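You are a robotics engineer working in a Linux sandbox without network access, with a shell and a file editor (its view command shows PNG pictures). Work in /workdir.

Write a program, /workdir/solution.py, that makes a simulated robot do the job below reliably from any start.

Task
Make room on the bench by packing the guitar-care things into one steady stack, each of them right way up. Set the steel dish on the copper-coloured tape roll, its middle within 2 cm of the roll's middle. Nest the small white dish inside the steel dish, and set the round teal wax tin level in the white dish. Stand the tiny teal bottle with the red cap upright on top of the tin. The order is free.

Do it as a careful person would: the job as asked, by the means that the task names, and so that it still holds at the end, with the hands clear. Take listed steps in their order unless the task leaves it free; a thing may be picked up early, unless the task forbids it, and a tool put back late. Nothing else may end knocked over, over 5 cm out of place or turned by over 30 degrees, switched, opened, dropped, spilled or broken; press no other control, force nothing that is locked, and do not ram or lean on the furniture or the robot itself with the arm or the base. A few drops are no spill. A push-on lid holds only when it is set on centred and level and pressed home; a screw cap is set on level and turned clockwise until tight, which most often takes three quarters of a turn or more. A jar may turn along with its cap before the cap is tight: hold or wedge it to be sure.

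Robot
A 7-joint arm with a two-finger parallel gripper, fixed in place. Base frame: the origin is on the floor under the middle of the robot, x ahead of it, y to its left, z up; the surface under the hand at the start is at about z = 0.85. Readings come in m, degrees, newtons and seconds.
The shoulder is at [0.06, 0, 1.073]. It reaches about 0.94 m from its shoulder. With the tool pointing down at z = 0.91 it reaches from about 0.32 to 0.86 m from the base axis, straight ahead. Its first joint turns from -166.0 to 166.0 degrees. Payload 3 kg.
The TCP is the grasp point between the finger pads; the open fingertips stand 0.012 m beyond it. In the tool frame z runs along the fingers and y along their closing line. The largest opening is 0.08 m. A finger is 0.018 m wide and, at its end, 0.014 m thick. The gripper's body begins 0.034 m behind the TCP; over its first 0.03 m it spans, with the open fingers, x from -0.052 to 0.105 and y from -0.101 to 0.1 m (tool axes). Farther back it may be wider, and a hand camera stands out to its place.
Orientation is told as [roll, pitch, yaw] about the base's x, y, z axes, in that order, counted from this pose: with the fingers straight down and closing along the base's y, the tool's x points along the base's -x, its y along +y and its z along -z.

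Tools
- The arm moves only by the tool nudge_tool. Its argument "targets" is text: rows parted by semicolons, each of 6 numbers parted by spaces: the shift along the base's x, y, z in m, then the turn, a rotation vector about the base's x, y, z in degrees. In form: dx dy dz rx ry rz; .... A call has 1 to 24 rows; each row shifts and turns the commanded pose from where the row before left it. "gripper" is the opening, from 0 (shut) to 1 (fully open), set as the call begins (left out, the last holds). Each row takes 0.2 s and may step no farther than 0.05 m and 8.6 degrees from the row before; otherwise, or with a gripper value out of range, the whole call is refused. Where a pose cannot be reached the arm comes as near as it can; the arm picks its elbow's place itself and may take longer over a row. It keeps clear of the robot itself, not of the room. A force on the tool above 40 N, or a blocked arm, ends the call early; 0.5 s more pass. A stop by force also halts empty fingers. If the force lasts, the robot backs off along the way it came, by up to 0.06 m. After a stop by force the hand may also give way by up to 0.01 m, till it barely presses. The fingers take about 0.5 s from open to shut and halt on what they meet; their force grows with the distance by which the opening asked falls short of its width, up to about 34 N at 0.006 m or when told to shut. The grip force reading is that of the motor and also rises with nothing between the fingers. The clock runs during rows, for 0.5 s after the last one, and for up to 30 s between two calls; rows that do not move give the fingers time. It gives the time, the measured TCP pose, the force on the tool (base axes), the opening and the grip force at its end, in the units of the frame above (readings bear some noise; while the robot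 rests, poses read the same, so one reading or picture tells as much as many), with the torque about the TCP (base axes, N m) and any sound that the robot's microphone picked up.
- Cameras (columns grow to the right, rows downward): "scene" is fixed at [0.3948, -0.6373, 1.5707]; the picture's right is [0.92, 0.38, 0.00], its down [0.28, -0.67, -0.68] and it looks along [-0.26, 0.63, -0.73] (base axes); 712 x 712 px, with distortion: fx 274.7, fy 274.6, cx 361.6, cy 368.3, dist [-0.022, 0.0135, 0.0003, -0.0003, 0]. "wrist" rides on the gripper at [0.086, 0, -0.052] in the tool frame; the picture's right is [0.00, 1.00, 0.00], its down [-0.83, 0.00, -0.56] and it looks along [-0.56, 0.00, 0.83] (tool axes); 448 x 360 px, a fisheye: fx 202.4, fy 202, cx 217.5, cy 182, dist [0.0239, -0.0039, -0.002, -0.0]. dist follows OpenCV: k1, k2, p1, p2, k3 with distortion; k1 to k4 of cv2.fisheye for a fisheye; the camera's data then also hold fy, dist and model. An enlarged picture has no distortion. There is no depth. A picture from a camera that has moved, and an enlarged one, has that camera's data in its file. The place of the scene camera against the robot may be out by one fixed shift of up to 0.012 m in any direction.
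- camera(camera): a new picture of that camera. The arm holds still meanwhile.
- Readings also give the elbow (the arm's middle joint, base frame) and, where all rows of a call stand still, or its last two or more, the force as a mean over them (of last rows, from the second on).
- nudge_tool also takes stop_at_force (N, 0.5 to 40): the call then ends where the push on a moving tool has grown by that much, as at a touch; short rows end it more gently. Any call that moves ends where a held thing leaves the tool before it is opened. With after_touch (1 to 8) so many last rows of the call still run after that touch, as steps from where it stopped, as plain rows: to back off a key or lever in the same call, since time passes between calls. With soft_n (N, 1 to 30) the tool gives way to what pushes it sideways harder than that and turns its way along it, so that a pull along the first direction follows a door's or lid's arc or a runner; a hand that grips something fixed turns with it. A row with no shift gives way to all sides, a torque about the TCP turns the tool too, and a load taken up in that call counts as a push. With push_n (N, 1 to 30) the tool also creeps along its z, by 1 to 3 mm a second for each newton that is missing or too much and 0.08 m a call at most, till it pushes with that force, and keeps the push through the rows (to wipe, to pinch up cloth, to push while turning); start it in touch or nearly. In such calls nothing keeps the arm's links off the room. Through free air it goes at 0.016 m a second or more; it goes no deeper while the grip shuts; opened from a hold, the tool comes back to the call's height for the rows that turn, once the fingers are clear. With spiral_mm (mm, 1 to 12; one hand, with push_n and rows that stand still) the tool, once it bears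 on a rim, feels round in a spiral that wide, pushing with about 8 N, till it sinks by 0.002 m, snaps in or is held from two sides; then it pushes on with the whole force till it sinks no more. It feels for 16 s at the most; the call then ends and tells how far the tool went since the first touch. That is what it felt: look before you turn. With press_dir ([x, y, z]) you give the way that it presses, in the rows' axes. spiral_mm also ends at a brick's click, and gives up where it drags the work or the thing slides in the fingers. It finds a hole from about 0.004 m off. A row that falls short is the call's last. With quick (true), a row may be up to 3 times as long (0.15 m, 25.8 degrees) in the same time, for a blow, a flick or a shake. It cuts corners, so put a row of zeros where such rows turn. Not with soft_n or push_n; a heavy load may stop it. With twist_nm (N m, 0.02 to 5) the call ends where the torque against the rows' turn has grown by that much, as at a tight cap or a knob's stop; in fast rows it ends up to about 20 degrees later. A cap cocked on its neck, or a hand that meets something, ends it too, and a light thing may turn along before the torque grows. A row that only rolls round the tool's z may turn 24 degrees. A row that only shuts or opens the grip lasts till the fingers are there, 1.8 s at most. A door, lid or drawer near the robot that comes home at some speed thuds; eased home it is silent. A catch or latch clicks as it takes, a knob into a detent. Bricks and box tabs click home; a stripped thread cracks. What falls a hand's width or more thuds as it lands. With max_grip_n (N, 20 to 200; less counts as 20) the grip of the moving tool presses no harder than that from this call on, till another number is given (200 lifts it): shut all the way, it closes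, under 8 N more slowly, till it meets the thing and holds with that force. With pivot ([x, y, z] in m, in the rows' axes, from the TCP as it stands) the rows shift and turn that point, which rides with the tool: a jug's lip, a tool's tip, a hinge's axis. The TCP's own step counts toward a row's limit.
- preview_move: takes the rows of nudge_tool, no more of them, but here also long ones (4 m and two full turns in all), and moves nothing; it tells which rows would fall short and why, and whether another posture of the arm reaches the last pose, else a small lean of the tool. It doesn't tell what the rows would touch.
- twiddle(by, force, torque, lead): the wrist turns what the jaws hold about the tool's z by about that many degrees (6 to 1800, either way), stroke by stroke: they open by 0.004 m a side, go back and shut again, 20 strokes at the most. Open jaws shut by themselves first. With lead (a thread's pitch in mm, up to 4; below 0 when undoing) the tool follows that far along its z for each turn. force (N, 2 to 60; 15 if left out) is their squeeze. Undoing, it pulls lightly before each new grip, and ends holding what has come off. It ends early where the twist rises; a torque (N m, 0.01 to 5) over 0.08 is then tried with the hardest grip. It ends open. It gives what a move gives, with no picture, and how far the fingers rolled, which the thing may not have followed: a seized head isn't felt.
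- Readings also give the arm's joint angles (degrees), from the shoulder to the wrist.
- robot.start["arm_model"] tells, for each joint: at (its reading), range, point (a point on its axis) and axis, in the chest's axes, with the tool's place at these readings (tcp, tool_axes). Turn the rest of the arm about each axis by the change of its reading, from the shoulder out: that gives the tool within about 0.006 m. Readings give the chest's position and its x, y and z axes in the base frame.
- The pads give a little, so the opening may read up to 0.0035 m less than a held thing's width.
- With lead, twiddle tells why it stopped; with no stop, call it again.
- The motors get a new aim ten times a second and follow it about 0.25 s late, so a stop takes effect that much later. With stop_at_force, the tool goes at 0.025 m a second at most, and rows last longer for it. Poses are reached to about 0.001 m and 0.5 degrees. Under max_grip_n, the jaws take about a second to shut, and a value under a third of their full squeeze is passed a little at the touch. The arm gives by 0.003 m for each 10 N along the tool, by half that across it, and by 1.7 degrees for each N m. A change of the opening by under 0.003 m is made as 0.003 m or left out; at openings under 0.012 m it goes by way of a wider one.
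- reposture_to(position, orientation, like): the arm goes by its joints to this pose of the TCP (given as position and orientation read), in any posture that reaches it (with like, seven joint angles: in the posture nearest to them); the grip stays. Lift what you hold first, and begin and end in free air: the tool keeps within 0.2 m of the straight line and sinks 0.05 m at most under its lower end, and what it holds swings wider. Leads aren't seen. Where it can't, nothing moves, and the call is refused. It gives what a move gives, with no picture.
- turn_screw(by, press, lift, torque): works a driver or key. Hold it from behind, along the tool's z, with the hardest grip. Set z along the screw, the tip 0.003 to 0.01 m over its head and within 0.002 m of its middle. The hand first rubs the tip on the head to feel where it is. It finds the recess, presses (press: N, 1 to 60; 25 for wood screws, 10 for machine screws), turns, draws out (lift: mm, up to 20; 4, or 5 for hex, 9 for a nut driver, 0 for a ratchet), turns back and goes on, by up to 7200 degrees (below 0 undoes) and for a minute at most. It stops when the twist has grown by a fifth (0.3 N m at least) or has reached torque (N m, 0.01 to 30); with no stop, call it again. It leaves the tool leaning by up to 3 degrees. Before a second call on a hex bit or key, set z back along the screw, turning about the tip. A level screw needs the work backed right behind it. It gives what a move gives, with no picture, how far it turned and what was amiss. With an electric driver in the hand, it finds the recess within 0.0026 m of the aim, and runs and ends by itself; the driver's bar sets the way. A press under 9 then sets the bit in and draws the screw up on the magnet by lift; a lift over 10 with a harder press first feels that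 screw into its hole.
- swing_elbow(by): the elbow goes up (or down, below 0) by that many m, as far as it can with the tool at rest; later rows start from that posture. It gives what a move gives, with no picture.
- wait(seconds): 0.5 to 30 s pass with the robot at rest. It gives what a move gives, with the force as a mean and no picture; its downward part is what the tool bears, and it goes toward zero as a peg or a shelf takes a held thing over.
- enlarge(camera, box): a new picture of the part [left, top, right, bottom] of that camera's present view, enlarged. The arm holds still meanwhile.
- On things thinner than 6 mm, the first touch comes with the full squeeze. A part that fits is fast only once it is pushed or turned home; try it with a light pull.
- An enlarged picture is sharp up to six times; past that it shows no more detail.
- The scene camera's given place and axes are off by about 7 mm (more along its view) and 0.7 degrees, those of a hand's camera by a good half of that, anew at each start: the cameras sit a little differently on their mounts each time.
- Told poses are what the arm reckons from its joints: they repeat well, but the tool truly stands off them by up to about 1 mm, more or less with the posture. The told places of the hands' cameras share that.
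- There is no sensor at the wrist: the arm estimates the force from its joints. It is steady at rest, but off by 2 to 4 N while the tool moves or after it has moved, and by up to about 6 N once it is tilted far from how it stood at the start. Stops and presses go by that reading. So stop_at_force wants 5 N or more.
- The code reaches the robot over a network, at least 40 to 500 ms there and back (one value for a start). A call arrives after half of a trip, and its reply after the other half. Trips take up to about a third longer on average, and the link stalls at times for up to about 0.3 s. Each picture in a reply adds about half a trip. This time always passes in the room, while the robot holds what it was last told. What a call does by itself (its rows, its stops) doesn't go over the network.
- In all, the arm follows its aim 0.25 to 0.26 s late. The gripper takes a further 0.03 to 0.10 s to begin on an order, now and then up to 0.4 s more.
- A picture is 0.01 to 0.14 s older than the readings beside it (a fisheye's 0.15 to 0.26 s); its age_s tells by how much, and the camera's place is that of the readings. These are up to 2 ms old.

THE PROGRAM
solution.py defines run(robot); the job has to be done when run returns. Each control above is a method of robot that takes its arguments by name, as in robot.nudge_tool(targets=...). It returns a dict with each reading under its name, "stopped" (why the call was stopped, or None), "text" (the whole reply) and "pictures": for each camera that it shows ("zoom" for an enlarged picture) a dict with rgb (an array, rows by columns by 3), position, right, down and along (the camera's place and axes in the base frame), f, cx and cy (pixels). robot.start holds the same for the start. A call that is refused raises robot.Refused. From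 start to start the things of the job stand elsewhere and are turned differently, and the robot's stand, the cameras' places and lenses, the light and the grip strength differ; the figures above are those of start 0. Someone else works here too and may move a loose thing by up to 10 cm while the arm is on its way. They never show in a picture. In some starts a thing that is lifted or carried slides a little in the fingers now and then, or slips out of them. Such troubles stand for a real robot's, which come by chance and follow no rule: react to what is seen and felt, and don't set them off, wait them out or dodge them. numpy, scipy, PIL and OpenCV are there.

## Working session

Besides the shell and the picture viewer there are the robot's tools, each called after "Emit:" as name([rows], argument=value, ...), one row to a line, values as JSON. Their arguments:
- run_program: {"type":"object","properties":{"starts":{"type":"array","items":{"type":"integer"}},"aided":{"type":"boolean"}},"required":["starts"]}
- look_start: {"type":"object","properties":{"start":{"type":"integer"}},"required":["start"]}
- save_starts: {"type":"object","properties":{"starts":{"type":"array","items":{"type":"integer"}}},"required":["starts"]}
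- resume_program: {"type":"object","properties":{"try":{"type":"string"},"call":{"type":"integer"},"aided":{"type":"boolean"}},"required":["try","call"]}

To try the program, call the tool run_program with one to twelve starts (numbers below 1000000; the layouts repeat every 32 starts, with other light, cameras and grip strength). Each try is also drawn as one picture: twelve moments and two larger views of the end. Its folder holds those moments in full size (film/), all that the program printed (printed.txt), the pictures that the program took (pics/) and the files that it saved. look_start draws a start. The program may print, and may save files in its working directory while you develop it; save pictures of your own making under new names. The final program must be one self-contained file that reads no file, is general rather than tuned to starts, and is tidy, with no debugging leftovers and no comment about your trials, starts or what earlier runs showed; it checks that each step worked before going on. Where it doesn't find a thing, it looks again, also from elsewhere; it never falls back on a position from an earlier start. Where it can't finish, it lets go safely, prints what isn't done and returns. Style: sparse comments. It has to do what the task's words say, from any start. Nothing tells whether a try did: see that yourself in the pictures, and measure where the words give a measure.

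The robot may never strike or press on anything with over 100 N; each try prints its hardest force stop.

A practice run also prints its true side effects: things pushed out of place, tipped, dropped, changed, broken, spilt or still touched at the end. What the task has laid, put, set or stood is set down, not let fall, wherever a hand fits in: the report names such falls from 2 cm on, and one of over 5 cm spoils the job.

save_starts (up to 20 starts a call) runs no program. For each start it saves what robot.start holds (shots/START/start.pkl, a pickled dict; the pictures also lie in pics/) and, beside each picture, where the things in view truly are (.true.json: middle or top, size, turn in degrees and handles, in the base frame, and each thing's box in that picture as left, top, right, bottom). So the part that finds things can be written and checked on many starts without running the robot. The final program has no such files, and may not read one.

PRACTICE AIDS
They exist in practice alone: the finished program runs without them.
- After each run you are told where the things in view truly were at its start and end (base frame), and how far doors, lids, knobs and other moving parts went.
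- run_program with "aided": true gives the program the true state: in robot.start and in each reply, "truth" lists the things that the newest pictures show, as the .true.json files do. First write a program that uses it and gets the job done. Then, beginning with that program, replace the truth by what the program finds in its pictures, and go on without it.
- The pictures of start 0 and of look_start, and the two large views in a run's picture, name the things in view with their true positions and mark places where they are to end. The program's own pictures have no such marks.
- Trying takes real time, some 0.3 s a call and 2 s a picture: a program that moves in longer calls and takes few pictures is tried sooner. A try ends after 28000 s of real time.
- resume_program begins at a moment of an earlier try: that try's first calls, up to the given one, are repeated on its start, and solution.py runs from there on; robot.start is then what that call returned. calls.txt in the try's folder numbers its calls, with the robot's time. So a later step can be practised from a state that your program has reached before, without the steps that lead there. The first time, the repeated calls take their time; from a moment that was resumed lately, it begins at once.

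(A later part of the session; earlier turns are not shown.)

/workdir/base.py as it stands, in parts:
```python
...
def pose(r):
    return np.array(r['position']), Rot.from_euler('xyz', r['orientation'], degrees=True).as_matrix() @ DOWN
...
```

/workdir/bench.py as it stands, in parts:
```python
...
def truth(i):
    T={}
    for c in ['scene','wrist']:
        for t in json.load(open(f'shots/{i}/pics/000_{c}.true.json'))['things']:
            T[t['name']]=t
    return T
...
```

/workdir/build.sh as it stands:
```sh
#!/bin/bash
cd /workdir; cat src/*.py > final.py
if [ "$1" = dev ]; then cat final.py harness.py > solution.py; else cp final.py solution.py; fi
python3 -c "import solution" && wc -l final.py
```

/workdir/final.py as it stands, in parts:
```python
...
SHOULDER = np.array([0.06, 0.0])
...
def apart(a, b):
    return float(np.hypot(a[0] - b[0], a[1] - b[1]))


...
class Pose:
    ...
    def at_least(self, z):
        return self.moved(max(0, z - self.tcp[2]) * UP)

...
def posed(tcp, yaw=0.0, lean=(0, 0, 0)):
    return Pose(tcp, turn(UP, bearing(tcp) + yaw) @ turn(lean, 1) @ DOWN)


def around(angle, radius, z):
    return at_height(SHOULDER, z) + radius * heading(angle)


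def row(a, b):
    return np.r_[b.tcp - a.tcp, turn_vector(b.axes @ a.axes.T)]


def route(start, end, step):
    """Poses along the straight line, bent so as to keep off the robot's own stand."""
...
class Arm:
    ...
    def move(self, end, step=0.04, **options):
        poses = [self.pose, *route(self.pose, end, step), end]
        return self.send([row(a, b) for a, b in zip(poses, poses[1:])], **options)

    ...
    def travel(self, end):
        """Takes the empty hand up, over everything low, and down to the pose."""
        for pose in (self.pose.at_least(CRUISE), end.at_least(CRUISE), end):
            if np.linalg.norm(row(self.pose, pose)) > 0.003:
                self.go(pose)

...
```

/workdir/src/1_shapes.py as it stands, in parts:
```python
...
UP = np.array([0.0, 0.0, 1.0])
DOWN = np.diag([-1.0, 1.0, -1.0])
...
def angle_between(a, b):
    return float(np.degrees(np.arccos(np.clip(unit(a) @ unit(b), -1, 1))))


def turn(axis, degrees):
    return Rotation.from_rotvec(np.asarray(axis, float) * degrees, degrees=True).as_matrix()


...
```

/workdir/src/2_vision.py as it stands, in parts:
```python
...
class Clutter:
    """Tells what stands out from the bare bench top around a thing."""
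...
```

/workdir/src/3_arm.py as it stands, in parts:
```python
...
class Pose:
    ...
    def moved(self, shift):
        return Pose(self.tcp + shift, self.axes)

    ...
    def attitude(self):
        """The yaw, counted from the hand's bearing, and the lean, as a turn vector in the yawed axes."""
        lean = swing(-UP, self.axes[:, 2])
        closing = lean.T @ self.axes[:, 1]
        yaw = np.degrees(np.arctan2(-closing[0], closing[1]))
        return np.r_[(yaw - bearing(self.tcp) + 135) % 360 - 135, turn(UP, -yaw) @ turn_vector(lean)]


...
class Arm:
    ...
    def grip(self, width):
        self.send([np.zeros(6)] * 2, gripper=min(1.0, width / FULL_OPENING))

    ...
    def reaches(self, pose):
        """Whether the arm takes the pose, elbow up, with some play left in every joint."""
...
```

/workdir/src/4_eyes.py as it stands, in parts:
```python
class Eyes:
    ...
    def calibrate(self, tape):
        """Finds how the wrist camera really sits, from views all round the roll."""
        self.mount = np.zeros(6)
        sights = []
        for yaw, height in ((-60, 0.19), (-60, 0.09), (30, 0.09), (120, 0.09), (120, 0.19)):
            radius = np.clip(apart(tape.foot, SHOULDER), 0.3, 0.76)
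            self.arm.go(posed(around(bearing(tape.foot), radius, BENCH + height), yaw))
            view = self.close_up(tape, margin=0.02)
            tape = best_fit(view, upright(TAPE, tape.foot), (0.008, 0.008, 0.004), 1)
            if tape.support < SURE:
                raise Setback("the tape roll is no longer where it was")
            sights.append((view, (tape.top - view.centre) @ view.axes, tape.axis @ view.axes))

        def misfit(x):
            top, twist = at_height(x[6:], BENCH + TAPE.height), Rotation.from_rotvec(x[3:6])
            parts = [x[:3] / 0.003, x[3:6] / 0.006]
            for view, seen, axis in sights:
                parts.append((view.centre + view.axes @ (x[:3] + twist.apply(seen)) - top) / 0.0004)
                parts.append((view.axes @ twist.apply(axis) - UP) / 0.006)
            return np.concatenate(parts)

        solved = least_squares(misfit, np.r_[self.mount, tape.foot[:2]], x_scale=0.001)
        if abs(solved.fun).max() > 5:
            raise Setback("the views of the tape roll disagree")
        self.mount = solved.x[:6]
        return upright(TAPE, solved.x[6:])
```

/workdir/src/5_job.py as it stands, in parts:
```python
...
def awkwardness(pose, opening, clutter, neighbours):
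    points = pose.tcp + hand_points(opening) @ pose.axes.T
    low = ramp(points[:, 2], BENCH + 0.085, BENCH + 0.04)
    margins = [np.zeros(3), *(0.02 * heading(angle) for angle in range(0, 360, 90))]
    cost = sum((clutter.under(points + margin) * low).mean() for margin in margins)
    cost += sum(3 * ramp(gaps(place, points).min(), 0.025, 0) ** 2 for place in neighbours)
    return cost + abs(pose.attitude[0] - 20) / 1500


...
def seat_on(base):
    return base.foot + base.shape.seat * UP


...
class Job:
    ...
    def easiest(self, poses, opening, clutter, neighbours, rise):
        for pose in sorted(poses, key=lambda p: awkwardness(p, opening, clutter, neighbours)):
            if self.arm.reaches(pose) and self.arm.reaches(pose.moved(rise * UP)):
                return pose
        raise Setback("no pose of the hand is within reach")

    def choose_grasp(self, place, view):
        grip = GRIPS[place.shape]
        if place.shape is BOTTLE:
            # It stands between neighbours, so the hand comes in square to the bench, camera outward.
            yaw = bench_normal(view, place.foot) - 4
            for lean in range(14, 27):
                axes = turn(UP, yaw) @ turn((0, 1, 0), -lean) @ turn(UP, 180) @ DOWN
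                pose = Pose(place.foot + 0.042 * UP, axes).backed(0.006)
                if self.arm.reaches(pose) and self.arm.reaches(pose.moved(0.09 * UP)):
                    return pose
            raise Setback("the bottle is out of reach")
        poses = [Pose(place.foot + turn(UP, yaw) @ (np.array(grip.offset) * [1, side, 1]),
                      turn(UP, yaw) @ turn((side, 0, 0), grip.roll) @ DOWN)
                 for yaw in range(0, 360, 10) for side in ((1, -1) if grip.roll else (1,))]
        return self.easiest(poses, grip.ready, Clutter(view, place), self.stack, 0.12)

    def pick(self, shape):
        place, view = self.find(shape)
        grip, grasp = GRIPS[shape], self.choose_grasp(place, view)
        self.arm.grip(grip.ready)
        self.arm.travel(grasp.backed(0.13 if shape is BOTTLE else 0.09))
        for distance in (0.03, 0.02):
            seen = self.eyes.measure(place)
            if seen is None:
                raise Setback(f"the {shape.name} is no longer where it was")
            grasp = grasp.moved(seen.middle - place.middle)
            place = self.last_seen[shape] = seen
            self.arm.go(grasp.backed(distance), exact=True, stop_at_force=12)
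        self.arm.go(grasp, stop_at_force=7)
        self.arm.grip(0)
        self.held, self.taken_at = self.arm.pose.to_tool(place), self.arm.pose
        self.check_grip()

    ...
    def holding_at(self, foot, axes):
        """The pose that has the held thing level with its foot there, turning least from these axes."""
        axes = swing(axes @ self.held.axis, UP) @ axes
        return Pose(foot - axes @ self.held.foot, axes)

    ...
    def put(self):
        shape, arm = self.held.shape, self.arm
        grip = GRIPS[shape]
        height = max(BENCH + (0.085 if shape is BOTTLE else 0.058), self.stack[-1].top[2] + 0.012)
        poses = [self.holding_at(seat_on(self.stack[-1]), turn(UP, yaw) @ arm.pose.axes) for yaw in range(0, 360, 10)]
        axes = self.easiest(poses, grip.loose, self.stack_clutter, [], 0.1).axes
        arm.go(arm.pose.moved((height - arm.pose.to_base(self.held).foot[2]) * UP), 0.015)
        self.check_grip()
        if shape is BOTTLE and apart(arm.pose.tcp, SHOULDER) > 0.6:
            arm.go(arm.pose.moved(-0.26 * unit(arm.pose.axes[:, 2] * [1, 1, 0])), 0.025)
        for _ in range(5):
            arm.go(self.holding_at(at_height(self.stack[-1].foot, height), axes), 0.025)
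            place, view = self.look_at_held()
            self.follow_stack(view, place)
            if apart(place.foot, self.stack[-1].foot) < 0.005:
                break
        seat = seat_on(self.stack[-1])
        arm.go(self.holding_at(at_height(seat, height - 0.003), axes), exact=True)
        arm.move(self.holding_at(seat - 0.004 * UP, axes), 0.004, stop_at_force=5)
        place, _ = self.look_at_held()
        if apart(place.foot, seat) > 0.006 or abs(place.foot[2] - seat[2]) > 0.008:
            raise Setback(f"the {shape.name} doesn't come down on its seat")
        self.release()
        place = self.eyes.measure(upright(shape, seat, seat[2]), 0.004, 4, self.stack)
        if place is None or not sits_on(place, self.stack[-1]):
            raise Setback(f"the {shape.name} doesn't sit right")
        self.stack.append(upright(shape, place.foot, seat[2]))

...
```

```bash
cd /workdir; cp final.py solution.py; cat >> solution.py <<'E'

def run(robot):
    a=Arm(robot); a.travel(posed(around(20,0.32,1.15)))
    def pv(poses):
        poses=[a.pose,*poses]; rows=[row(x,y) for x,y in zip(poses,poses[1:])]
        return robot.preview_move(targets="; ".join(" ".join(f"{v:.5f}" for v in r) for r in rows))
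    for r,yaw,lean in [(0.3,0,0),(0.26,0,0),(0.24,0,0),(0.22,0,0),(0.26,90,0),(0.26,0,12),(0.8,0,0),(0.82,0,0),(0.5,215,0),(0.5,-125,0)]:
        p=posed(around(20,r,0.882),yaw,(0,lean,0)); R=route(a.pose,p.at_least(1.0),0.04); R=R[::-3][::-1]
        o=pv(R+[p]); print(r,yaw,lean,len(R)+1,{k:v for k,v in o.items() if k!='pictures'})
    for r in (0.3,0.27,0.25,0.23):
        a.move(posed(around(20,r,0.96))); o=robot.wait(seconds=0.5); print(r,o['position'],apart(o['position'],SHOULDER),o['orientation'],o['joint angles'],o['elbow'],o['clock'])
    for yaw in (90,180,0,-90):
        a.move(posed(around(20,0.26,0.96),yaw)); o=robot.wait(seconds=0.5); print(yaw,o['position'],apart(o['position'],SHOULDER),o['orientation'],o['joint angles'],o['elbow'],o['clock'])
    a.move(posed(around(20,0.45,1.0),0)); o=robot.wait(seconds=0.5); print(o['joint angles'],o['elbow'],o['clock'])
E
python3 - <<'E'
from bench import *
for i in range(32):
    T=truth(i); print(i,[ (round(np.hypot(T[n]['centre'][0]-0.06,T[n]['centre'][1]),2).item(), round(np.degrees(np.arctan2(T[n]['centre'][1],T[n]['centre'][0]-0.06)))) if n in T else None for n in ['roll of copper tape','steel parts dish','small oil dish','wax tin','small oil bottle']])
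E
```

```text
0 [(0.49, 26), (0.42, 51), (0.38, 75), (0.52, 68), (0.79, 55)]
1 [(0.57, -51), (0.34, -18), (0.46, 4), (0.51, -17), (0.77, 11)]
2 [(0.73, -4), (0.57, 11), (0.47, 28), (0.39, 15), (0.83, 44)]
3 [(0.47, -1), (0.32, 28), (0.45, 60), (0.52, 75), (0.74, 55)]
4 [(0.38, 21), (0.41, 42), (0.47, 63), (0.45, 78), (0.79, 55)]
5 [(0.68, 40), (0.56, 60), (0.47, 46), (0.4, 58), (0.83, 80)]
6 [(0.73, 34), (0.6, 58), (0.4, 63), (0.44, 88), (0.83, 80)]
7 [(0.48, 0), (0.35, 44), (0.45, 76), (0.47, 92), (0.81, 62)]
8 [(0.45, -10), (0.32, -22), (0.48, 22), (0.34, 28), (0.77, 11)]
9 [(0.78, 33), (0.54, 46), (0.37, 74), (0.38, 61), (0.82, 87)]
10 [(0.49, -8), (0.36, 4), (0.42, 41), (0.31, 32), (0.74, 55)]
11 [(0.52, -2), (0.43, 14), (0.36, 59), (0.47, 51), None]
12 [(0.48, 7), (0.38, 36), (0.42, 60), (0.53, 82), (0.8, 58)]
13 [(0.69, 34), (0.44, 44), (0.37, 85), (0.45, 69), (0.78, 83)]
14 [(0.47, 4), (0.42, 45), (0.48, 91), (0.53, 78), (0.76, 63)]
15 [(0.69, 38), (0.5, 65), (0.53, 96), (0.41, 89), (0.87, 90)]
16 [(0.74, 28), (0.62, 37), (0.36, 64), (0.44, 71), (0.79, 76)]
17 [(0.63, 31), (0.5, 46), (0.3, 76), (0.35, 53), (0.78, 83)]
18 [(0.46, 1), (0.36, 49), (0.39, 87), (0.53, 81), (0.76, 63)]
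19 [(0.76, 33), (0.71, 46), (0.39, 63), (0.5, 86), (0.82, 87)]
20 [(0.37, -82), (0.26, -53), (0.42, -42), (0.32, -23), (0.73, -37)]
21 [(0.68, 39), (0.47, 50), (0.39, 84), (0.47, 74), (0.78, 83)]
22 [(0.39, 26), (0.43, 46), (0.51, 70), (0.37, 83), (0.8, 58)]
23 [(0.54, 3), (0.35, 48), (0.5, 82), (0.45, 65), (0.8, 58)]
24 [(0.77, 23), (0.67, 37), (0.53, 61), (0.46, 49), (0.79, 76)]
25 [(0.44, 17), (0.33, 36), (0.34, 86), (0.41, 63), (0.74, 55)]
26 [(0.46, 1), (0.32, 39), (0.3, 78), (0.42, 72), (0.75, 59)]
27 [(0.47, 6), (0.33, 36), (0.49, 71), (0.31, 59), (0.81, 62)]
28 [(0.45, 15), (0.48, 37), (0.48, 68), (0.55, 74), (0.8, 58)]
29 [(0.43, -60), (0.38, -28), (0.31, 33), (0.39, 28), (0.67, 12)]
30 [(0.49, -9), (0.41, 16), (0.41, 37), (0.38, 49), (0.75, 59)]
31 [(0.43, 12), (0.39, 45), (0.47, 62), (0.51, 91), (0.81, 62)]
```

Emit:
run_program(starts=[2], aided=true)

```text
start 2: the program ran to its end; ended at 40 s after 31 calls; force stops 0; side effects: none; picture: runs/009_start2/film.png
truly, at the start (base frame, m): steel parts dish middle [0.617, 0.104, 0.865], turned 138.0 degrees; roll of copper tape middle [0.792, -0.049, 0.862], turned 157.0 degrees; small oil dish middle [0.476, 0.217, 0.864], turned 64.0 degrees; wax tin middle [0.438, 0.104, 0.865], turned 140.0 degrees; small oil bottle middle [0.655, 0.573, 0.878], turned -45.0 degrees
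truly, at the end (base frame, m): steel parts dish middle [0.617, 0.104, 0.865], turned 138.0 degrees; roll of copper tape middle [0.792, -0.049, 0.862], turned 157.0 degrees; small oil dish middle [0.476, 0.217, 0.864], turned 64.0 degrees; wax tin middle [0.438, 0.104, 0.865], turned 140.0 degrees; small oil bottle middle [0.655, 0.573, 0.878], turned -45.0 degrees; truss rod wrench middle [0.631, 0.41, 0.858], turned -45.0 degrees; grey ruled work mat middle [0.767, 0.343, 0.854], turned -45.0 degrees; stained rag middle [0.517, 0.512, 0.88], its own corners [[0.441, 0.565, 0.854], [0.538, 0.419, 0.855], [0.596, 0.465, 0.857], [0.511, 0.59, 0.853]], 71% lying open; maple offcut middle [0.519, 0.525, 0.88], turned -55.0 degrees; neck rest middle [0.6, 0.532, 0.877], turned -45.0 degrees; electric guitar middle [0.715, 0.419, 0.885], turned -45.0 degrees; shim packet middle [0.786, 0.409, 0.858], turned -25.0 degrees; white wire offcut middle [0.752, 0.478, 0.865]; black key case middle [0.762, 0.473, 0.859], turned -37.0 degrees
truly, parts that move: felt polishing wheel turns from 0 (shut) to 360 (open) degrees: -0 at the start, -0 to -0 on the way, -0 at the end
5, 0.875]}, {'name': 'small oil dish', 'centre': [0.476, 0.217, 0.864], 'size': [0.068, 0.066, 0.029], 'yaw': 64.0, 'tilt': 0, 'foot_top_z': [0.85, 0.879]}, {'name': 'wax tin', 'centre': [0.438, 0.104, 0.865], 'size': [0.048, 0.048, 0.03], 'yaw': 140.0, 'tilt': 0, 'foot_top_z': [0.85, 0.88]}, {'name': 'small oil bottle', 'centre': [0.655, 0.573, 0.878], 'size': [0.023, 0.023, 0.046], 'yaw': -45.0, 'tilt': 0, 'foot_top_z': [0.855, 0.901]}]}
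0.5 -125 0 7 {'stopped': None, 'text': 'every row is in reach', 'every row is in reach': '', 'truth': [{'name': 'steel parts dish', 'centre': [0.617, 0.104, 0.865], 'size': [0.1, 0.098, 0.03], 'yaw': 138.0, 'tilt': 0, 'foot_top_z': [0.85, 0.88]}, {'name': 'roll of copper tape', 'centre': [0.792, -0.049, 0.862], 'size': [0.09, 0.09, 0.025], 'yaw': 157.0, 'tilt': 0, 'foot_top_z': [0.85, 0.875]}, {'name': 'small oil dish', 'centre': [0.476, 0.217, 0.864], 'size': [0.068, 0.066, 0.029], 'yaw': 64.0, 'tilt': 0, 'foot_top_z': [0.85, 0.879]}, {'name': 'wax tin', 'centre': [0.438, 0.104, 0.865], 'size': [0.048, 0.048, 0.03], 'yaw': 140.0, 'tilt': 0, 'foot_top_z': [0.85, 0.88]}, {'name': 'small oil bottle', 'centre': [0.655, 0.573, 0.878], 'size': [0.023, 0.023, 0.046], 'yaw': -45.0, 'tilt': 0, 'foot_top_z': [0.855, 0.901]}]}
0.3 [0.3417, 0.1027, 0.9602] 0.2998369223427962 [0.3, -0.2, 19.8] [13.5, -36.7, 7.7, 170.7, 6.8, 45.7, -4.8] [-0.0621, -0.0181, 1.375] 6.8
0.27 [0.3138, 0.0925, 0.9598] 0.2701308756880635 [-0.5, 0.1, 20.2] [74.7, -76.4, -62.2, 169.7, -60.7, 81.8, 45.2] [0.052, -0.307, 1.1851] 10.8
0.25 [0.2952, 0.0857, 0.9598] 0.2503268463429362 [0.2, -0.2, 19.7] [69.8, -79.7, -60.0, 173.2, -59.1, 82.9, 44.1] [0.0221, -0.3099, 1.1698] 12.9
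0.23 [0.2869, 0.0829, 0.96] 0.2415699070662569 [0.2, -0.1, 19.7] [72.4, -88.5, -62.5, 173.8, -62.5, 91.2, 47.1] [0.034, -0.3221, 1.1192] 14.8
90 [0.305, 0.0887, 0.9603] 0.26056225743572303 [0.1, 0.4, 110.2] [75.3, -82.7, -63.1, 170.7, -62.6, 87.3, -43.2] [0.0529, -0.3168, 1.1502] 19.3
180 [0.3039, 0.0887, 0.9605] 0.2595282258252462 [-0.2, -0.2, -159.9] [75.0, -83.1, -63.3, 170.9, -62.4, 87.3, -133.3] [0.0511, -0.3179, 1.1481] 23.6
0 [0.3037, 0.0888, 0.9605] 0.2593744975898749 [0.0, 0.0, 19.9] [58.6, -61.7, -48.2, 173.8, -45.9, 65.9, 33.5] [-0.0191, -0.2471, 1.2711] 31.1
-90 [0.3062, 0.0891, 0.9606] 0.26182675569926006 [0.0, 0.0, -67.7] [56.0, -58.8, -45.4, 173.8, -43.0, 63.2, 118.8] [-0.0249, -0.232, 1.2859] 35.3
[100.0, -46.6, -74.2, 138.7, -49.3, 67.7, 36.3] [0.175, -0.1969, 1.306] 39.6
```

```bash
cd /workdir; sed "s/'truth': \[.*//" runs/009_start2/printed.txt | cut -c1-900 | head -12
```

```text
0.3 0 0 3 {'stopped': None, 'text': 'every row is in reach', 'every row is in reach': '', 
0.26 0 0 3 {'stopped': None, 'text': "would fall short: row 3 (row 3: the arm would meet the robot's body; short by 0.058 m and 0.0 degrees; another posture of the arm reaches the last pose)", 'would fall short': "row 3 (row 3: the arm would meet the robot's body; short by 0.058 m and 0.0 degrees; another posture of the arm reaches the last pose)", 
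0.24 0 0 3 {'stopped': None, 'text': "would fall short: row 3 (row 3: the arm would meet the robot's body; short by 0.081 m and 0.0 degrees; another posture of the arm reaches the last pose)", 'would fall short': "row 3 (row 3: the arm would meet the robot's body; short by 0.081 m and 0.0 degrees; another posture of the arm reaches the last pose)", 
0.22 0 0 3 {'stopped': None, 'text': "would fall short: row 2, 3 (row 2: the arm would meet the robot's body; short by 0.021 m and 0.0 degrees; another posture of the arm reaches the last pose)", 'would fall short': "row 2, 3 (row 2: the arm would meet the robot's body; short by 0.021 m and 0.0 degrees; another posture of the arm reaches the last pose)", 
0.26 90 0 5 {'stopped': None, 'text': "would fall short: row 5 (row 5: the arm would meet the robot's body; short by 0.05 m and 0.0 degrees; another posture of the arm reaches the last pose)", 'would fall short': "row 5 (row 5: the arm would meet the robot's body; short by 0.05 m and 0.0 degrees; another posture of the arm reaches the last pose)", 
0.26 0 12 3 {'stopped': None, 'text': 'every row is in reach', 'every row is in reach': '', 
0.8 0 0 6 {'stopped': None, 'text': 'would fall short: row 5 (row 5: the arm is stretched; short by 0.006 m and 0.0 degrees; another posture of the arm reaches the last pose)', 'would fall short': 'row 5 (row 5: the arm is stretched; short by 0.006 m and 0.0 degrees; another posture of the arm reaches the last pose)', 
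0.82 0 0 6 {'stopped': None, 'text': 'would fall short: row 5, 6 (row 5: the arm is stretched; short by 0.027 m and 0.0 degrees; no clear posture reaches the last pose from here; it does with the tool turned by [27.0, -13.0, 0.0] degrees about the base axes)', 'would fall short': 'row 5, 6 (row 5: the arm is stretched; short by 0.027 m and 0.0 degrees; no clear posture reaches the last pose from here; it does with the tool turned by [27.0, -13.0, 0.0] degrees about the base axes)', 
0.5 215 0 11 {'stopped': None, 'text': 'every row is in reach', 'every row is in reach': '', 
0.5 -125 0 7 {'stopped': None, 'text': 'every row is in reach', 'every row is in reach': '', 
0.3 [0.3417, 0.1027, 0.9602] 0.2998369223427962 [0.3, -0.2, 19.8] [13.5, -36.7, 7.7, 170.7, 6.8, 45.7, -4.8] [-0.0621, -0.0181, 1.375] 6.8
0.27 [0.3138, 0.0925, 0.9598] 0.2701308756880635 [-0.5, 0.1, 20.2] [74.7, -76.4, -62.2, 169.7, -60.7, 81.8, 45.2] [0.052, -0.307, 1.1851] 10.8
```

```bash
cd /workdir; python3 - <<'E'
s=open('src/5_job.py').read()
a=s.index("        poses = [Pose(place.foot + turn(UP, yaw)"); b=s.index("    def pick(self")
s=s[:a]+'''        poses = []
        for side, pitch in ((1, 0), (-1, 0)) if grip.roll else ((1, 0), (1, 10), (1, -10), (1, 20), (1, -20)):
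            style = Pose(np.array(grip.offset) * [1, side, 1], turn((side * grip.roll, pitch, 0), 1) @ DOWN)
            if any(self.arm.reaches(pose.moved(0.05 * UP)) for pose in all_round(style, seat_on(self.stack[-1]))):
                poses += all_round(style, place.foot)
        return self.easiest(poses, grip.ready, Clutter(view, place), self.stack, 0.12)

'''+s[b:]
s=s.replace('''    return cost + abs(pose.attitude[0] - 20) / 1500
''','''    return cost + abs(pose.attitude[0] - 20) / 1500 + angle_between(pose.axes[:, 2], -UP) / 80


def all_round(style, foot):
    """The pose, given from a thing's foot, at every yaw about that foot."""
    return [Pose(foot + turn(UP, yaw) @ style.tcp, turn(UP, yaw) @ style.axes) for yaw in range(0, 360, 10)]
''')
s=s.replace('''        poses = [self.holding_at(seat_on(self.stack[-1]), turn(UP, yaw) @ arm.pose.axes) for yaw in range(0, 360, 10)]
        axes = self.easiest(poses, grip.loose, self.stack_clutter, [], 0.1).axes
''','''        poses = all_round(self.holding_at(np.zeros(3), arm.pose.axes), seat_on(self.stack[-1]))
        axes = self.easiest(poses, grip.loose, self.stack_clutter, [], 0.05).axes
''')
open('src/5_job.py','w').write(s)
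s=open('src/4_eyes.py').read()
s=s.replace('0.3, 0.76)','0.33, 0.76)')
open('src/4_eyes.py','w').write(s)
E
./build.sh dev
```

```text
896 final.py
```

Emit:
run_program(starts=[25,20], aided=true)

```text
start 25: the program ran to its end; ended at 183 s after 122 calls; force stops 0; side effects: none; picture: runs/010_start25/film.png
truly, at the start (base frame, m): steel parts dish middle [0.323, 0.193, 0.865], turned 24.0 degrees; roll of copper tape middle [0.486, 0.128, 0.862], turned -97.0 degrees; small oil dish middle [0.084, 0.336, 0.864], turned -129.0 degrees; wax tin middle [0.247, 0.361, 0.865], turned 78.0 degrees; small oil bottle middle [0.479, 0.609, 0.878], turned -45.0 degrees; yellow duster middle [-0.019, 0.573, 0.851], its own corners [[-0.21, 0.575, 0.851], [-0.029, 0.388, 0.851], [0.162, 0.569, 0.851], [-0.019, 0.755, 0.851]], 100% lying open; stained rag middle [0.34, 0.547, 0.88], its own corners [[0.264, 0.6, 0.854], [0.361, 0.455, 0.855], [0.419, 0.5, 0.857], [0.334, 0.625, 0.853]], 71% lying open; low e tuning key middle [0.233, 0.675, 0.884], turned to 0.0 degrees (shut 0.0, open 360.0); a string tuning key middle [0.21, 0.703, 0.884], turned to 0.0 degrees (shut 0.0, open 360.0); d string tuning key middle [0.188, 0.731, 0.884], turned to 0.0 degrees (shut 0.0, open 360.0); neck rest middle [0.423, 0.567, 0.877], turned -45.0 degrees; truss rod wrench middle [0.454, 0.446, 0.858], turned -45.0 degrees; black bench mat middle [0.388, 0.648, 0.851], turned -45.0 degrees
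truly, at the end (base frame, m): steel parts dish middle [0.485, 0.128, 0.88], turned 54.0 degrees; roll of copper tape middle [0.486, 0.128, 0.862], turned -96.0 degrees; small oil dish middle [0.485, 0.129, 0.893], turned 171.0 degrees; wax tin middle [0.485, 0.129, 0.9], turned 49.0 degrees; small oil bottle middle [0.484, 0.128, 0.938], turned 135.0 degrees; low e string end middle [0.753, 0.151, 0.905]; a string end middle [0.755, 0.151, 0.905]; d string end middle [0.757, 0.152, 0.906]; electric guitar middle [0.538, 0.454, 0.885], turned -45.0 degrees; g string end middle [0.765, 0.15, 0.907]; b string end middle [0.768, 0.15, 0.907]; grey ruled work mat middle [0.59, 0.378, 0.854], turned -45.0 degrees; truss rod wrench middle [0.454, 0.446, 0.858], turned -45.0 degrees; shim packet middle [0.609, 0.445, 0.858], turned -25.0 degrees; pickup selector lever middle [0.794, 0.352, 0.988], turned to 0.0 degrees (shut -30.0, open 30.0); white plug adapter middle [0.707, -0.141, 0.875], turned -45.0 degrees
truly, parts that move: low e tuning key turns from 0 (shut) to 360 (open) degrees: 0 at the start, 0 to 0 on the way, 0 at the end; a string tuning key turns from 0 (shut) to 360 (open) degrees: 0 at the start, 0 to 0 on the way, 0 at the end; d string tuning key turns from 0 (shut) to 360 (open) degrees: 0 at the start, 0 to 0 on the way, 0 at the end; pickup selector lever turns from -30 (shut) to 30 (open) degrees: 0 at the start, 0 to 0 on the way, 0 at the end; bass knob turns from 0 (shut) to 300 (open) degrees: 0 at the start, 0 to 0 on the way, 0 at the end; felt polishing wheel turns from 0 (shut) to 360 (open) degrees: -0 at the start, -0 to -0 on the way, -0 at the end; rotary tool switch slides from 0 (shut) to 8 (open) mm: 0 at the start, 0 to 0 on the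 way, 0 at the end; fan rotor turns from 0 (shut) to 360 (open) degrees: -0 at the start, -0 to -0 on the way, -0 at the end
, 36.0, -8.0, 94.0, 1.0, 37.0, -164.0]   
  #109 162.3 {'stop_at_force': 7} [0.4797, 0.608, 0.9038] [0.1, 14.1, -139.6] op 0.0241 F [-0.6, -0.5, 1.4] q [62.0, 38.0, -8.0, 93.0, 1.0, 36.0, -164.0]   
  #110 163.5 {'gripper': 0.0} [0.4797, 0.6081, 0.9041] [0.3, 13.7, -139.5] op 0.014 F [0.0, 0.1, 1.1] q [62.0, 38.0, -8.0, 92.0, 1.0, 37.0, -164.0]   
put
easiest     
  pose [0.4861, 0.1303, 0.9633] [23.5, 0.3, 13.7, 0.0]
  #111 166.1 {} [0.48, 0.6084, 0.9828] [0.3, 13.7, -139.6] op 0.014 F [-0.7, 0.6, 0.2] q [62.0, 32.0, -7.0, 90.0, -1.0, 45.0, -164.0]   
  #112 169.1 {} [0.2778, 0.4445, 0.9831] [0.3, 13.7, -139.7] op 0.014 F [0.2, -0.2, -0.2] q [70.0, -6.0, -6.0, 144.0, -13.0, 30.0, -145.0]   
  #113 174.6 {} [0.4864, 0.1301, 0.9831] [0.2, 13.7, 40.9] op 0.014 F [-1.3, 0.0, 0.1] q [35.0, -4.0, -16.0, 135.0, -7.0, 62.0, -18.0]   
  #114 175.4 {} [0.4864, 0.1302, 0.9831] [0.2, 13.7, 40.5] op 0.014 F [-0.9, -0.5, -1.0] q [35.0, -4.0, -16.0, 135.0, -7.0, 62.0, -18.0]   
    fit oil bottle pic 32 sup 0.80 foot [0.488, 0.1302, 0.9344] tilt 1.0 d [1.9, 1.0, -0.5] ERR [0.8, 0.6, 0.4] 1
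    fit wax tin pic 32 sup 0.73 foot [0.4853, 0.1291, 0.8858] tilt 0.8 d [-0.5, -0.3, 0.8] ERR [0.5, 0.1, 0.8] 0
  #116 176.7 {} [0.4845, 0.1284, 0.9808] [1.3, 13.7, 40.8] op 0.0137 F [0.6, -0.4, 0.8] q [35.0, -4.0, -17.0, 135.0, -6.0, 62.0, -19.0]   
  #117 178.6 {'stop_at_force': 5} [0.4841, 0.1279, 0.9636] [1.3, 13.7, 40.8] op 0.0137 F [0.5, -0.8, 1.8] q [35.0, -2.0, -17.0, 136.0, -5.0, 59.0, -19.0] stopped in row 7: the force on the tool changed by as much as was asked; the commanded pose now lies on the row's line, as far along as the tool got  {'stopped in row 7': "the force on the tool changed by as much as was asked; the commanded pose now lies on the row's line, as far along as the tool got"}
    fit oil bottle pic 33 sup 0.83 foot [0.4847, 0.1288, 0.9148] tilt 0.6 d [-0.5, 0.2, -0.1] ERR [0.9, 0.9, -0.2] 0
release
  #119 180.1 {'gripper': 0.375} [0.4841, 0.1279, 0.9637] [1.3, 13.7, 40.8] op 0.0297 F [0.7, -0.6, 1.0] q [35.0, -2.0, -17.0, 136.0, -5.0, 59.0, -19.0]   
  #120 181.6 {} [0.4905, 0.133, 0.9974] [1.3, 13.6, 40.8] op 0.0297 F [0.2, 1.2, -1.3] q [35.0, -4.0, -16.0, 133.0, -6.0, 65.0, -19.0]   
  #121 182.6 {} [0.4907, 0.1329, 1.0325] [1.3, 13.6, 40.8] op 0.0297 F [0.1, -0.7, -1.4] q [35.0, -7.0, -16.0, 130.0, -6.0, 70.0, -19.0]   
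    fit oil bottle pic 34 sup 0.81 foot [0.4844, 0.1286, 0.916] tilt 0.4 d [-0.9, -0.5, 1.0] ERR [0.5, 0.5, 1.0] 0
The stack is complete.

start 20: the program ran to its end; ended at 221 s after 149 calls; force stops 0; side effects: none; picture: runs/010_start20/film.png
truly, at the start (base frame, m): steel parts dish middle [0.218, -0.212, 0.865], turned 113.0 degrees; roll of copper tape middle [0.113, -0.362, 0.862], turned 151.0 degrees; small oil dish middle [0.374, -0.279, 0.864], turned -128.0 degrees; wax tin middle [0.35, -0.124, 0.865], turned 109.0 degrees; small oil bottle middle [0.644, -0.443, 0.878], turned -135.0 degrees; truss rod wrench middle [0.481, -0.419, 0.858], turned -135.0 degrees; grey ruled work mat middle [0.414, -0.555, 0.854], turned -135.0 degrees; electric guitar middle [0.49, -0.503, 0.885], turned -135.0 degrees; shim packet middle [0.48, -0.573, 0.858], turned -115.0 degrees; low e string end middle [0.186, -0.717, 0.905]; a string end middle [0.187, -0.72, 0.905]; d string end middle [0.187, -0.721, 0.906]; felt polishing wheel middle [0.567, -0.447, 0.867], turned to -0.0 degrees (shut 0.0, open 360.0); g string end middle [0.185, -0.729, 0.907]; b string end middle [0.186, -0.732, 0.907]; stained rag middle [0.582, -0.305, 0.88], its own corners [[0.635, -0.229, 0.854], [0.49, -0.326, 0.855], [0.535, -0.384, 0.857], [0.661, -0.298, 0.853]], 71% lying open
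truly, at the end (base frame, m): steel parts dish middle [0.113, -0.363, 0.88], turned 33.0 degrees; roll of copper tape middle [0.113, -0.362, 0.862], turned 151.0 degrees; small oil dish middle [0.113, -0.363, 0.893], turned -143.0 degrees; wax tin middle [0.113, -0.363, 0.9], turned 58.0 degrees; small oil bottle middle [0.112, -0.362, 0.938], turned 49.0 degrees; low e string end middle [0.186, -0.717, 0.905]; electric guitar middle [0.49, -0.503, 0.885], turned -135.0 degrees; grey ruled work mat middle [0.414, -0.555, 0.854], turned -135.0 degrees; truss rod wrench middle [0.481, -0.419, 0.858], turned -135.0 degrees; white plug adapter middle [-0.106, -0.672, 0.875], turned -135.0 degrees
truly, parts that move: felt polishing wheel turns from 0 (shut) to 360 (open) degrees: -0 at the start, -0 to -0 on the way, -0 at the end; low e tuning key turns from 0 (shut) to 360 (open) degrees: 0 at the start, 0 to 0 on the way, 0 at the end; a string tuning key turns from 0 (shut) to 360 (open) degrees: 0 at the start, 0 to 0 on the way, 0 at the end; d string tuning key turns from 0 (shut) to 360 (open) degrees: 0 at the start, 0 to 0 on the way, 0 at the end; rotary tool switch slides from 0 (shut) to 8 (open) mm: 0 at the start, 0 to 0 on the way, 0 at the end; fan rotor turns from 0 (shut) to 360 (open) degrees: -0 at the start, -0 to -0 on the way, -0 at the end; fan head turns from -20 (shut) to 20 (open) degrees: 0 at the start, 0 to 0 on the way, 0 at the end
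  
  #136 200.4 {'stop_at_force': 7} [0.6433, -0.4429, 0.9042] [-0.1, 13.9, 131.1] op 0.0241 F [1.0, 1.2, -0.1] q [-40.0, 37.0, 3.0, 94.0, -8.0, 35.0, -162.0]   
  #137 201.5 {'gripper': 0.0} [0.6433, -0.4428, 0.9042] [-0.1, 13.9, 131.1] op 0.0136 F [1.0, 1.3, -0.1] q [-40.0, 37.0, 3.0, 94.0, -8.0, 35.0, -162.0]   
put
easiest     
  pose [0.1121, -0.3638, 0.9626] [23.0, -0.1, 13.9, 0.0]
  #138 203.9 {} [0.6432, -0.4432, 0.983] [-0.1, 13.9, 131.1] op 0.0136 F [-0.8, 0.2, -0.1] q [-40.0, 31.0, 4.0, 92.0, -7.0, 44.0, -163.0]   
  #139 206.9 {} [0.4703, -0.2482, 0.9828] [-0.1, 14.1, 131.1] op 0.0136 F [0.8, -0.8, 0.4] q [-37.0, -9.0, 6.0, 148.0, -7.0, 28.0, -156.0]   
  #140 212.4 {} [0.1387, -0.3548, 0.9832] [-0.2, 13.8, -44.7] op 0.0133 F [-0.6, 0.0, -0.3] q [-82.0, -18.0, 8.0, 150.0, -6.0, 60.0, -27.0]   
  #141 213.6 {} [0.1121, -0.3637, 0.9832] [-0.2, 13.8, -58.8] op 0.0133 F [0.0, 0.8, 0.5] q [-85.0, -17.0, 5.0, 149.0, -4.0, 61.0, -19.0]   
    fit oil bottle pic 40 sup 0.79 foot [0.1105, -0.3627, 0.9341] tilt 0.7 d [-1.0, 0.3, -1.5] ERR [-1.3, 0.4, 0.1] 0
    fit wax tin pic 40 sup 0.73 foot [0.1116, -0.3625, 0.8852] tilt 0.5 d [0.2, 0.4, 0.2] ERR [-1.4, 0.4, 0.2] 0
  #143 214.9 {} [0.113, -0.3635, 0.9808] [0.3, 13.5, -59.0] op 0.0133 F [-0.5, 0.7, 0.9] q [-85.0, -17.0, 5.0, 149.0, -4.0, 60.0, -19.0]   
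  #144 216.9 {'stop_at_force': 5} [0.1122, -0.3637, 0.9633] [0.7, 13.7, -58.9] op 0.0129 F [-0.4, -0.1, 1.4] q [-85.0, -15.0, 5.0, 150.0, -4.0, 58.0, -19.0] stopped in row 7: the force on the tool changed by as much as was asked; the commanded pose now lies on the row's line, as far along as the tool got  {'stopped in row 7': "the force on the tool changed by as much as was asked; the commanded pose now lies on the row's line, as far along as the tool got"}
    fit oil bottle pic 41 sup 0.81 foot [0.1115, -0.3622, 0.9147] tilt 0.7 d [0.2, 0.2, 0.5] ERR [-0.7, -0.4, -0.3] 1
release
  #146 218.3 {'gripper': 0.375} [0.1122, -0.3637, 0.9634] [0.7, 13.7, -58.9] op 0.0301 F [-0.5, -0.3, 0.9] q [-85.0, -15.0, 5.0, 150.0, -4.0, 58.0, -19.0]   
  #147 219.8 {} [0.1158, -0.3707, 0.9978] [0.7, 13.7, -58.9] op 0.0301 F [-0.4, 0.3, -0.4] q [-84.0, -17.0, 4.0, 146.0, -3.0, 64.0, -19.0]   
  #148 220.8 {} [0.1155, -0.3706, 1.0321] [0.7, 13.7, -58.9] op 0.0301 F [-1.3, -0.2, -0.3] q [-84.0, -20.0, 4.0, 144.0, -3.0, 69.0, -20.0]   
    fit oil bottle pic 42 sup 0.81 foot [0.111, -0.3623, 0.9154] tilt 0.5 d [-0.6, 0.2, 0.4] ERR [-1.1, -0.4, 0.4] 1
The stack is complete.
```

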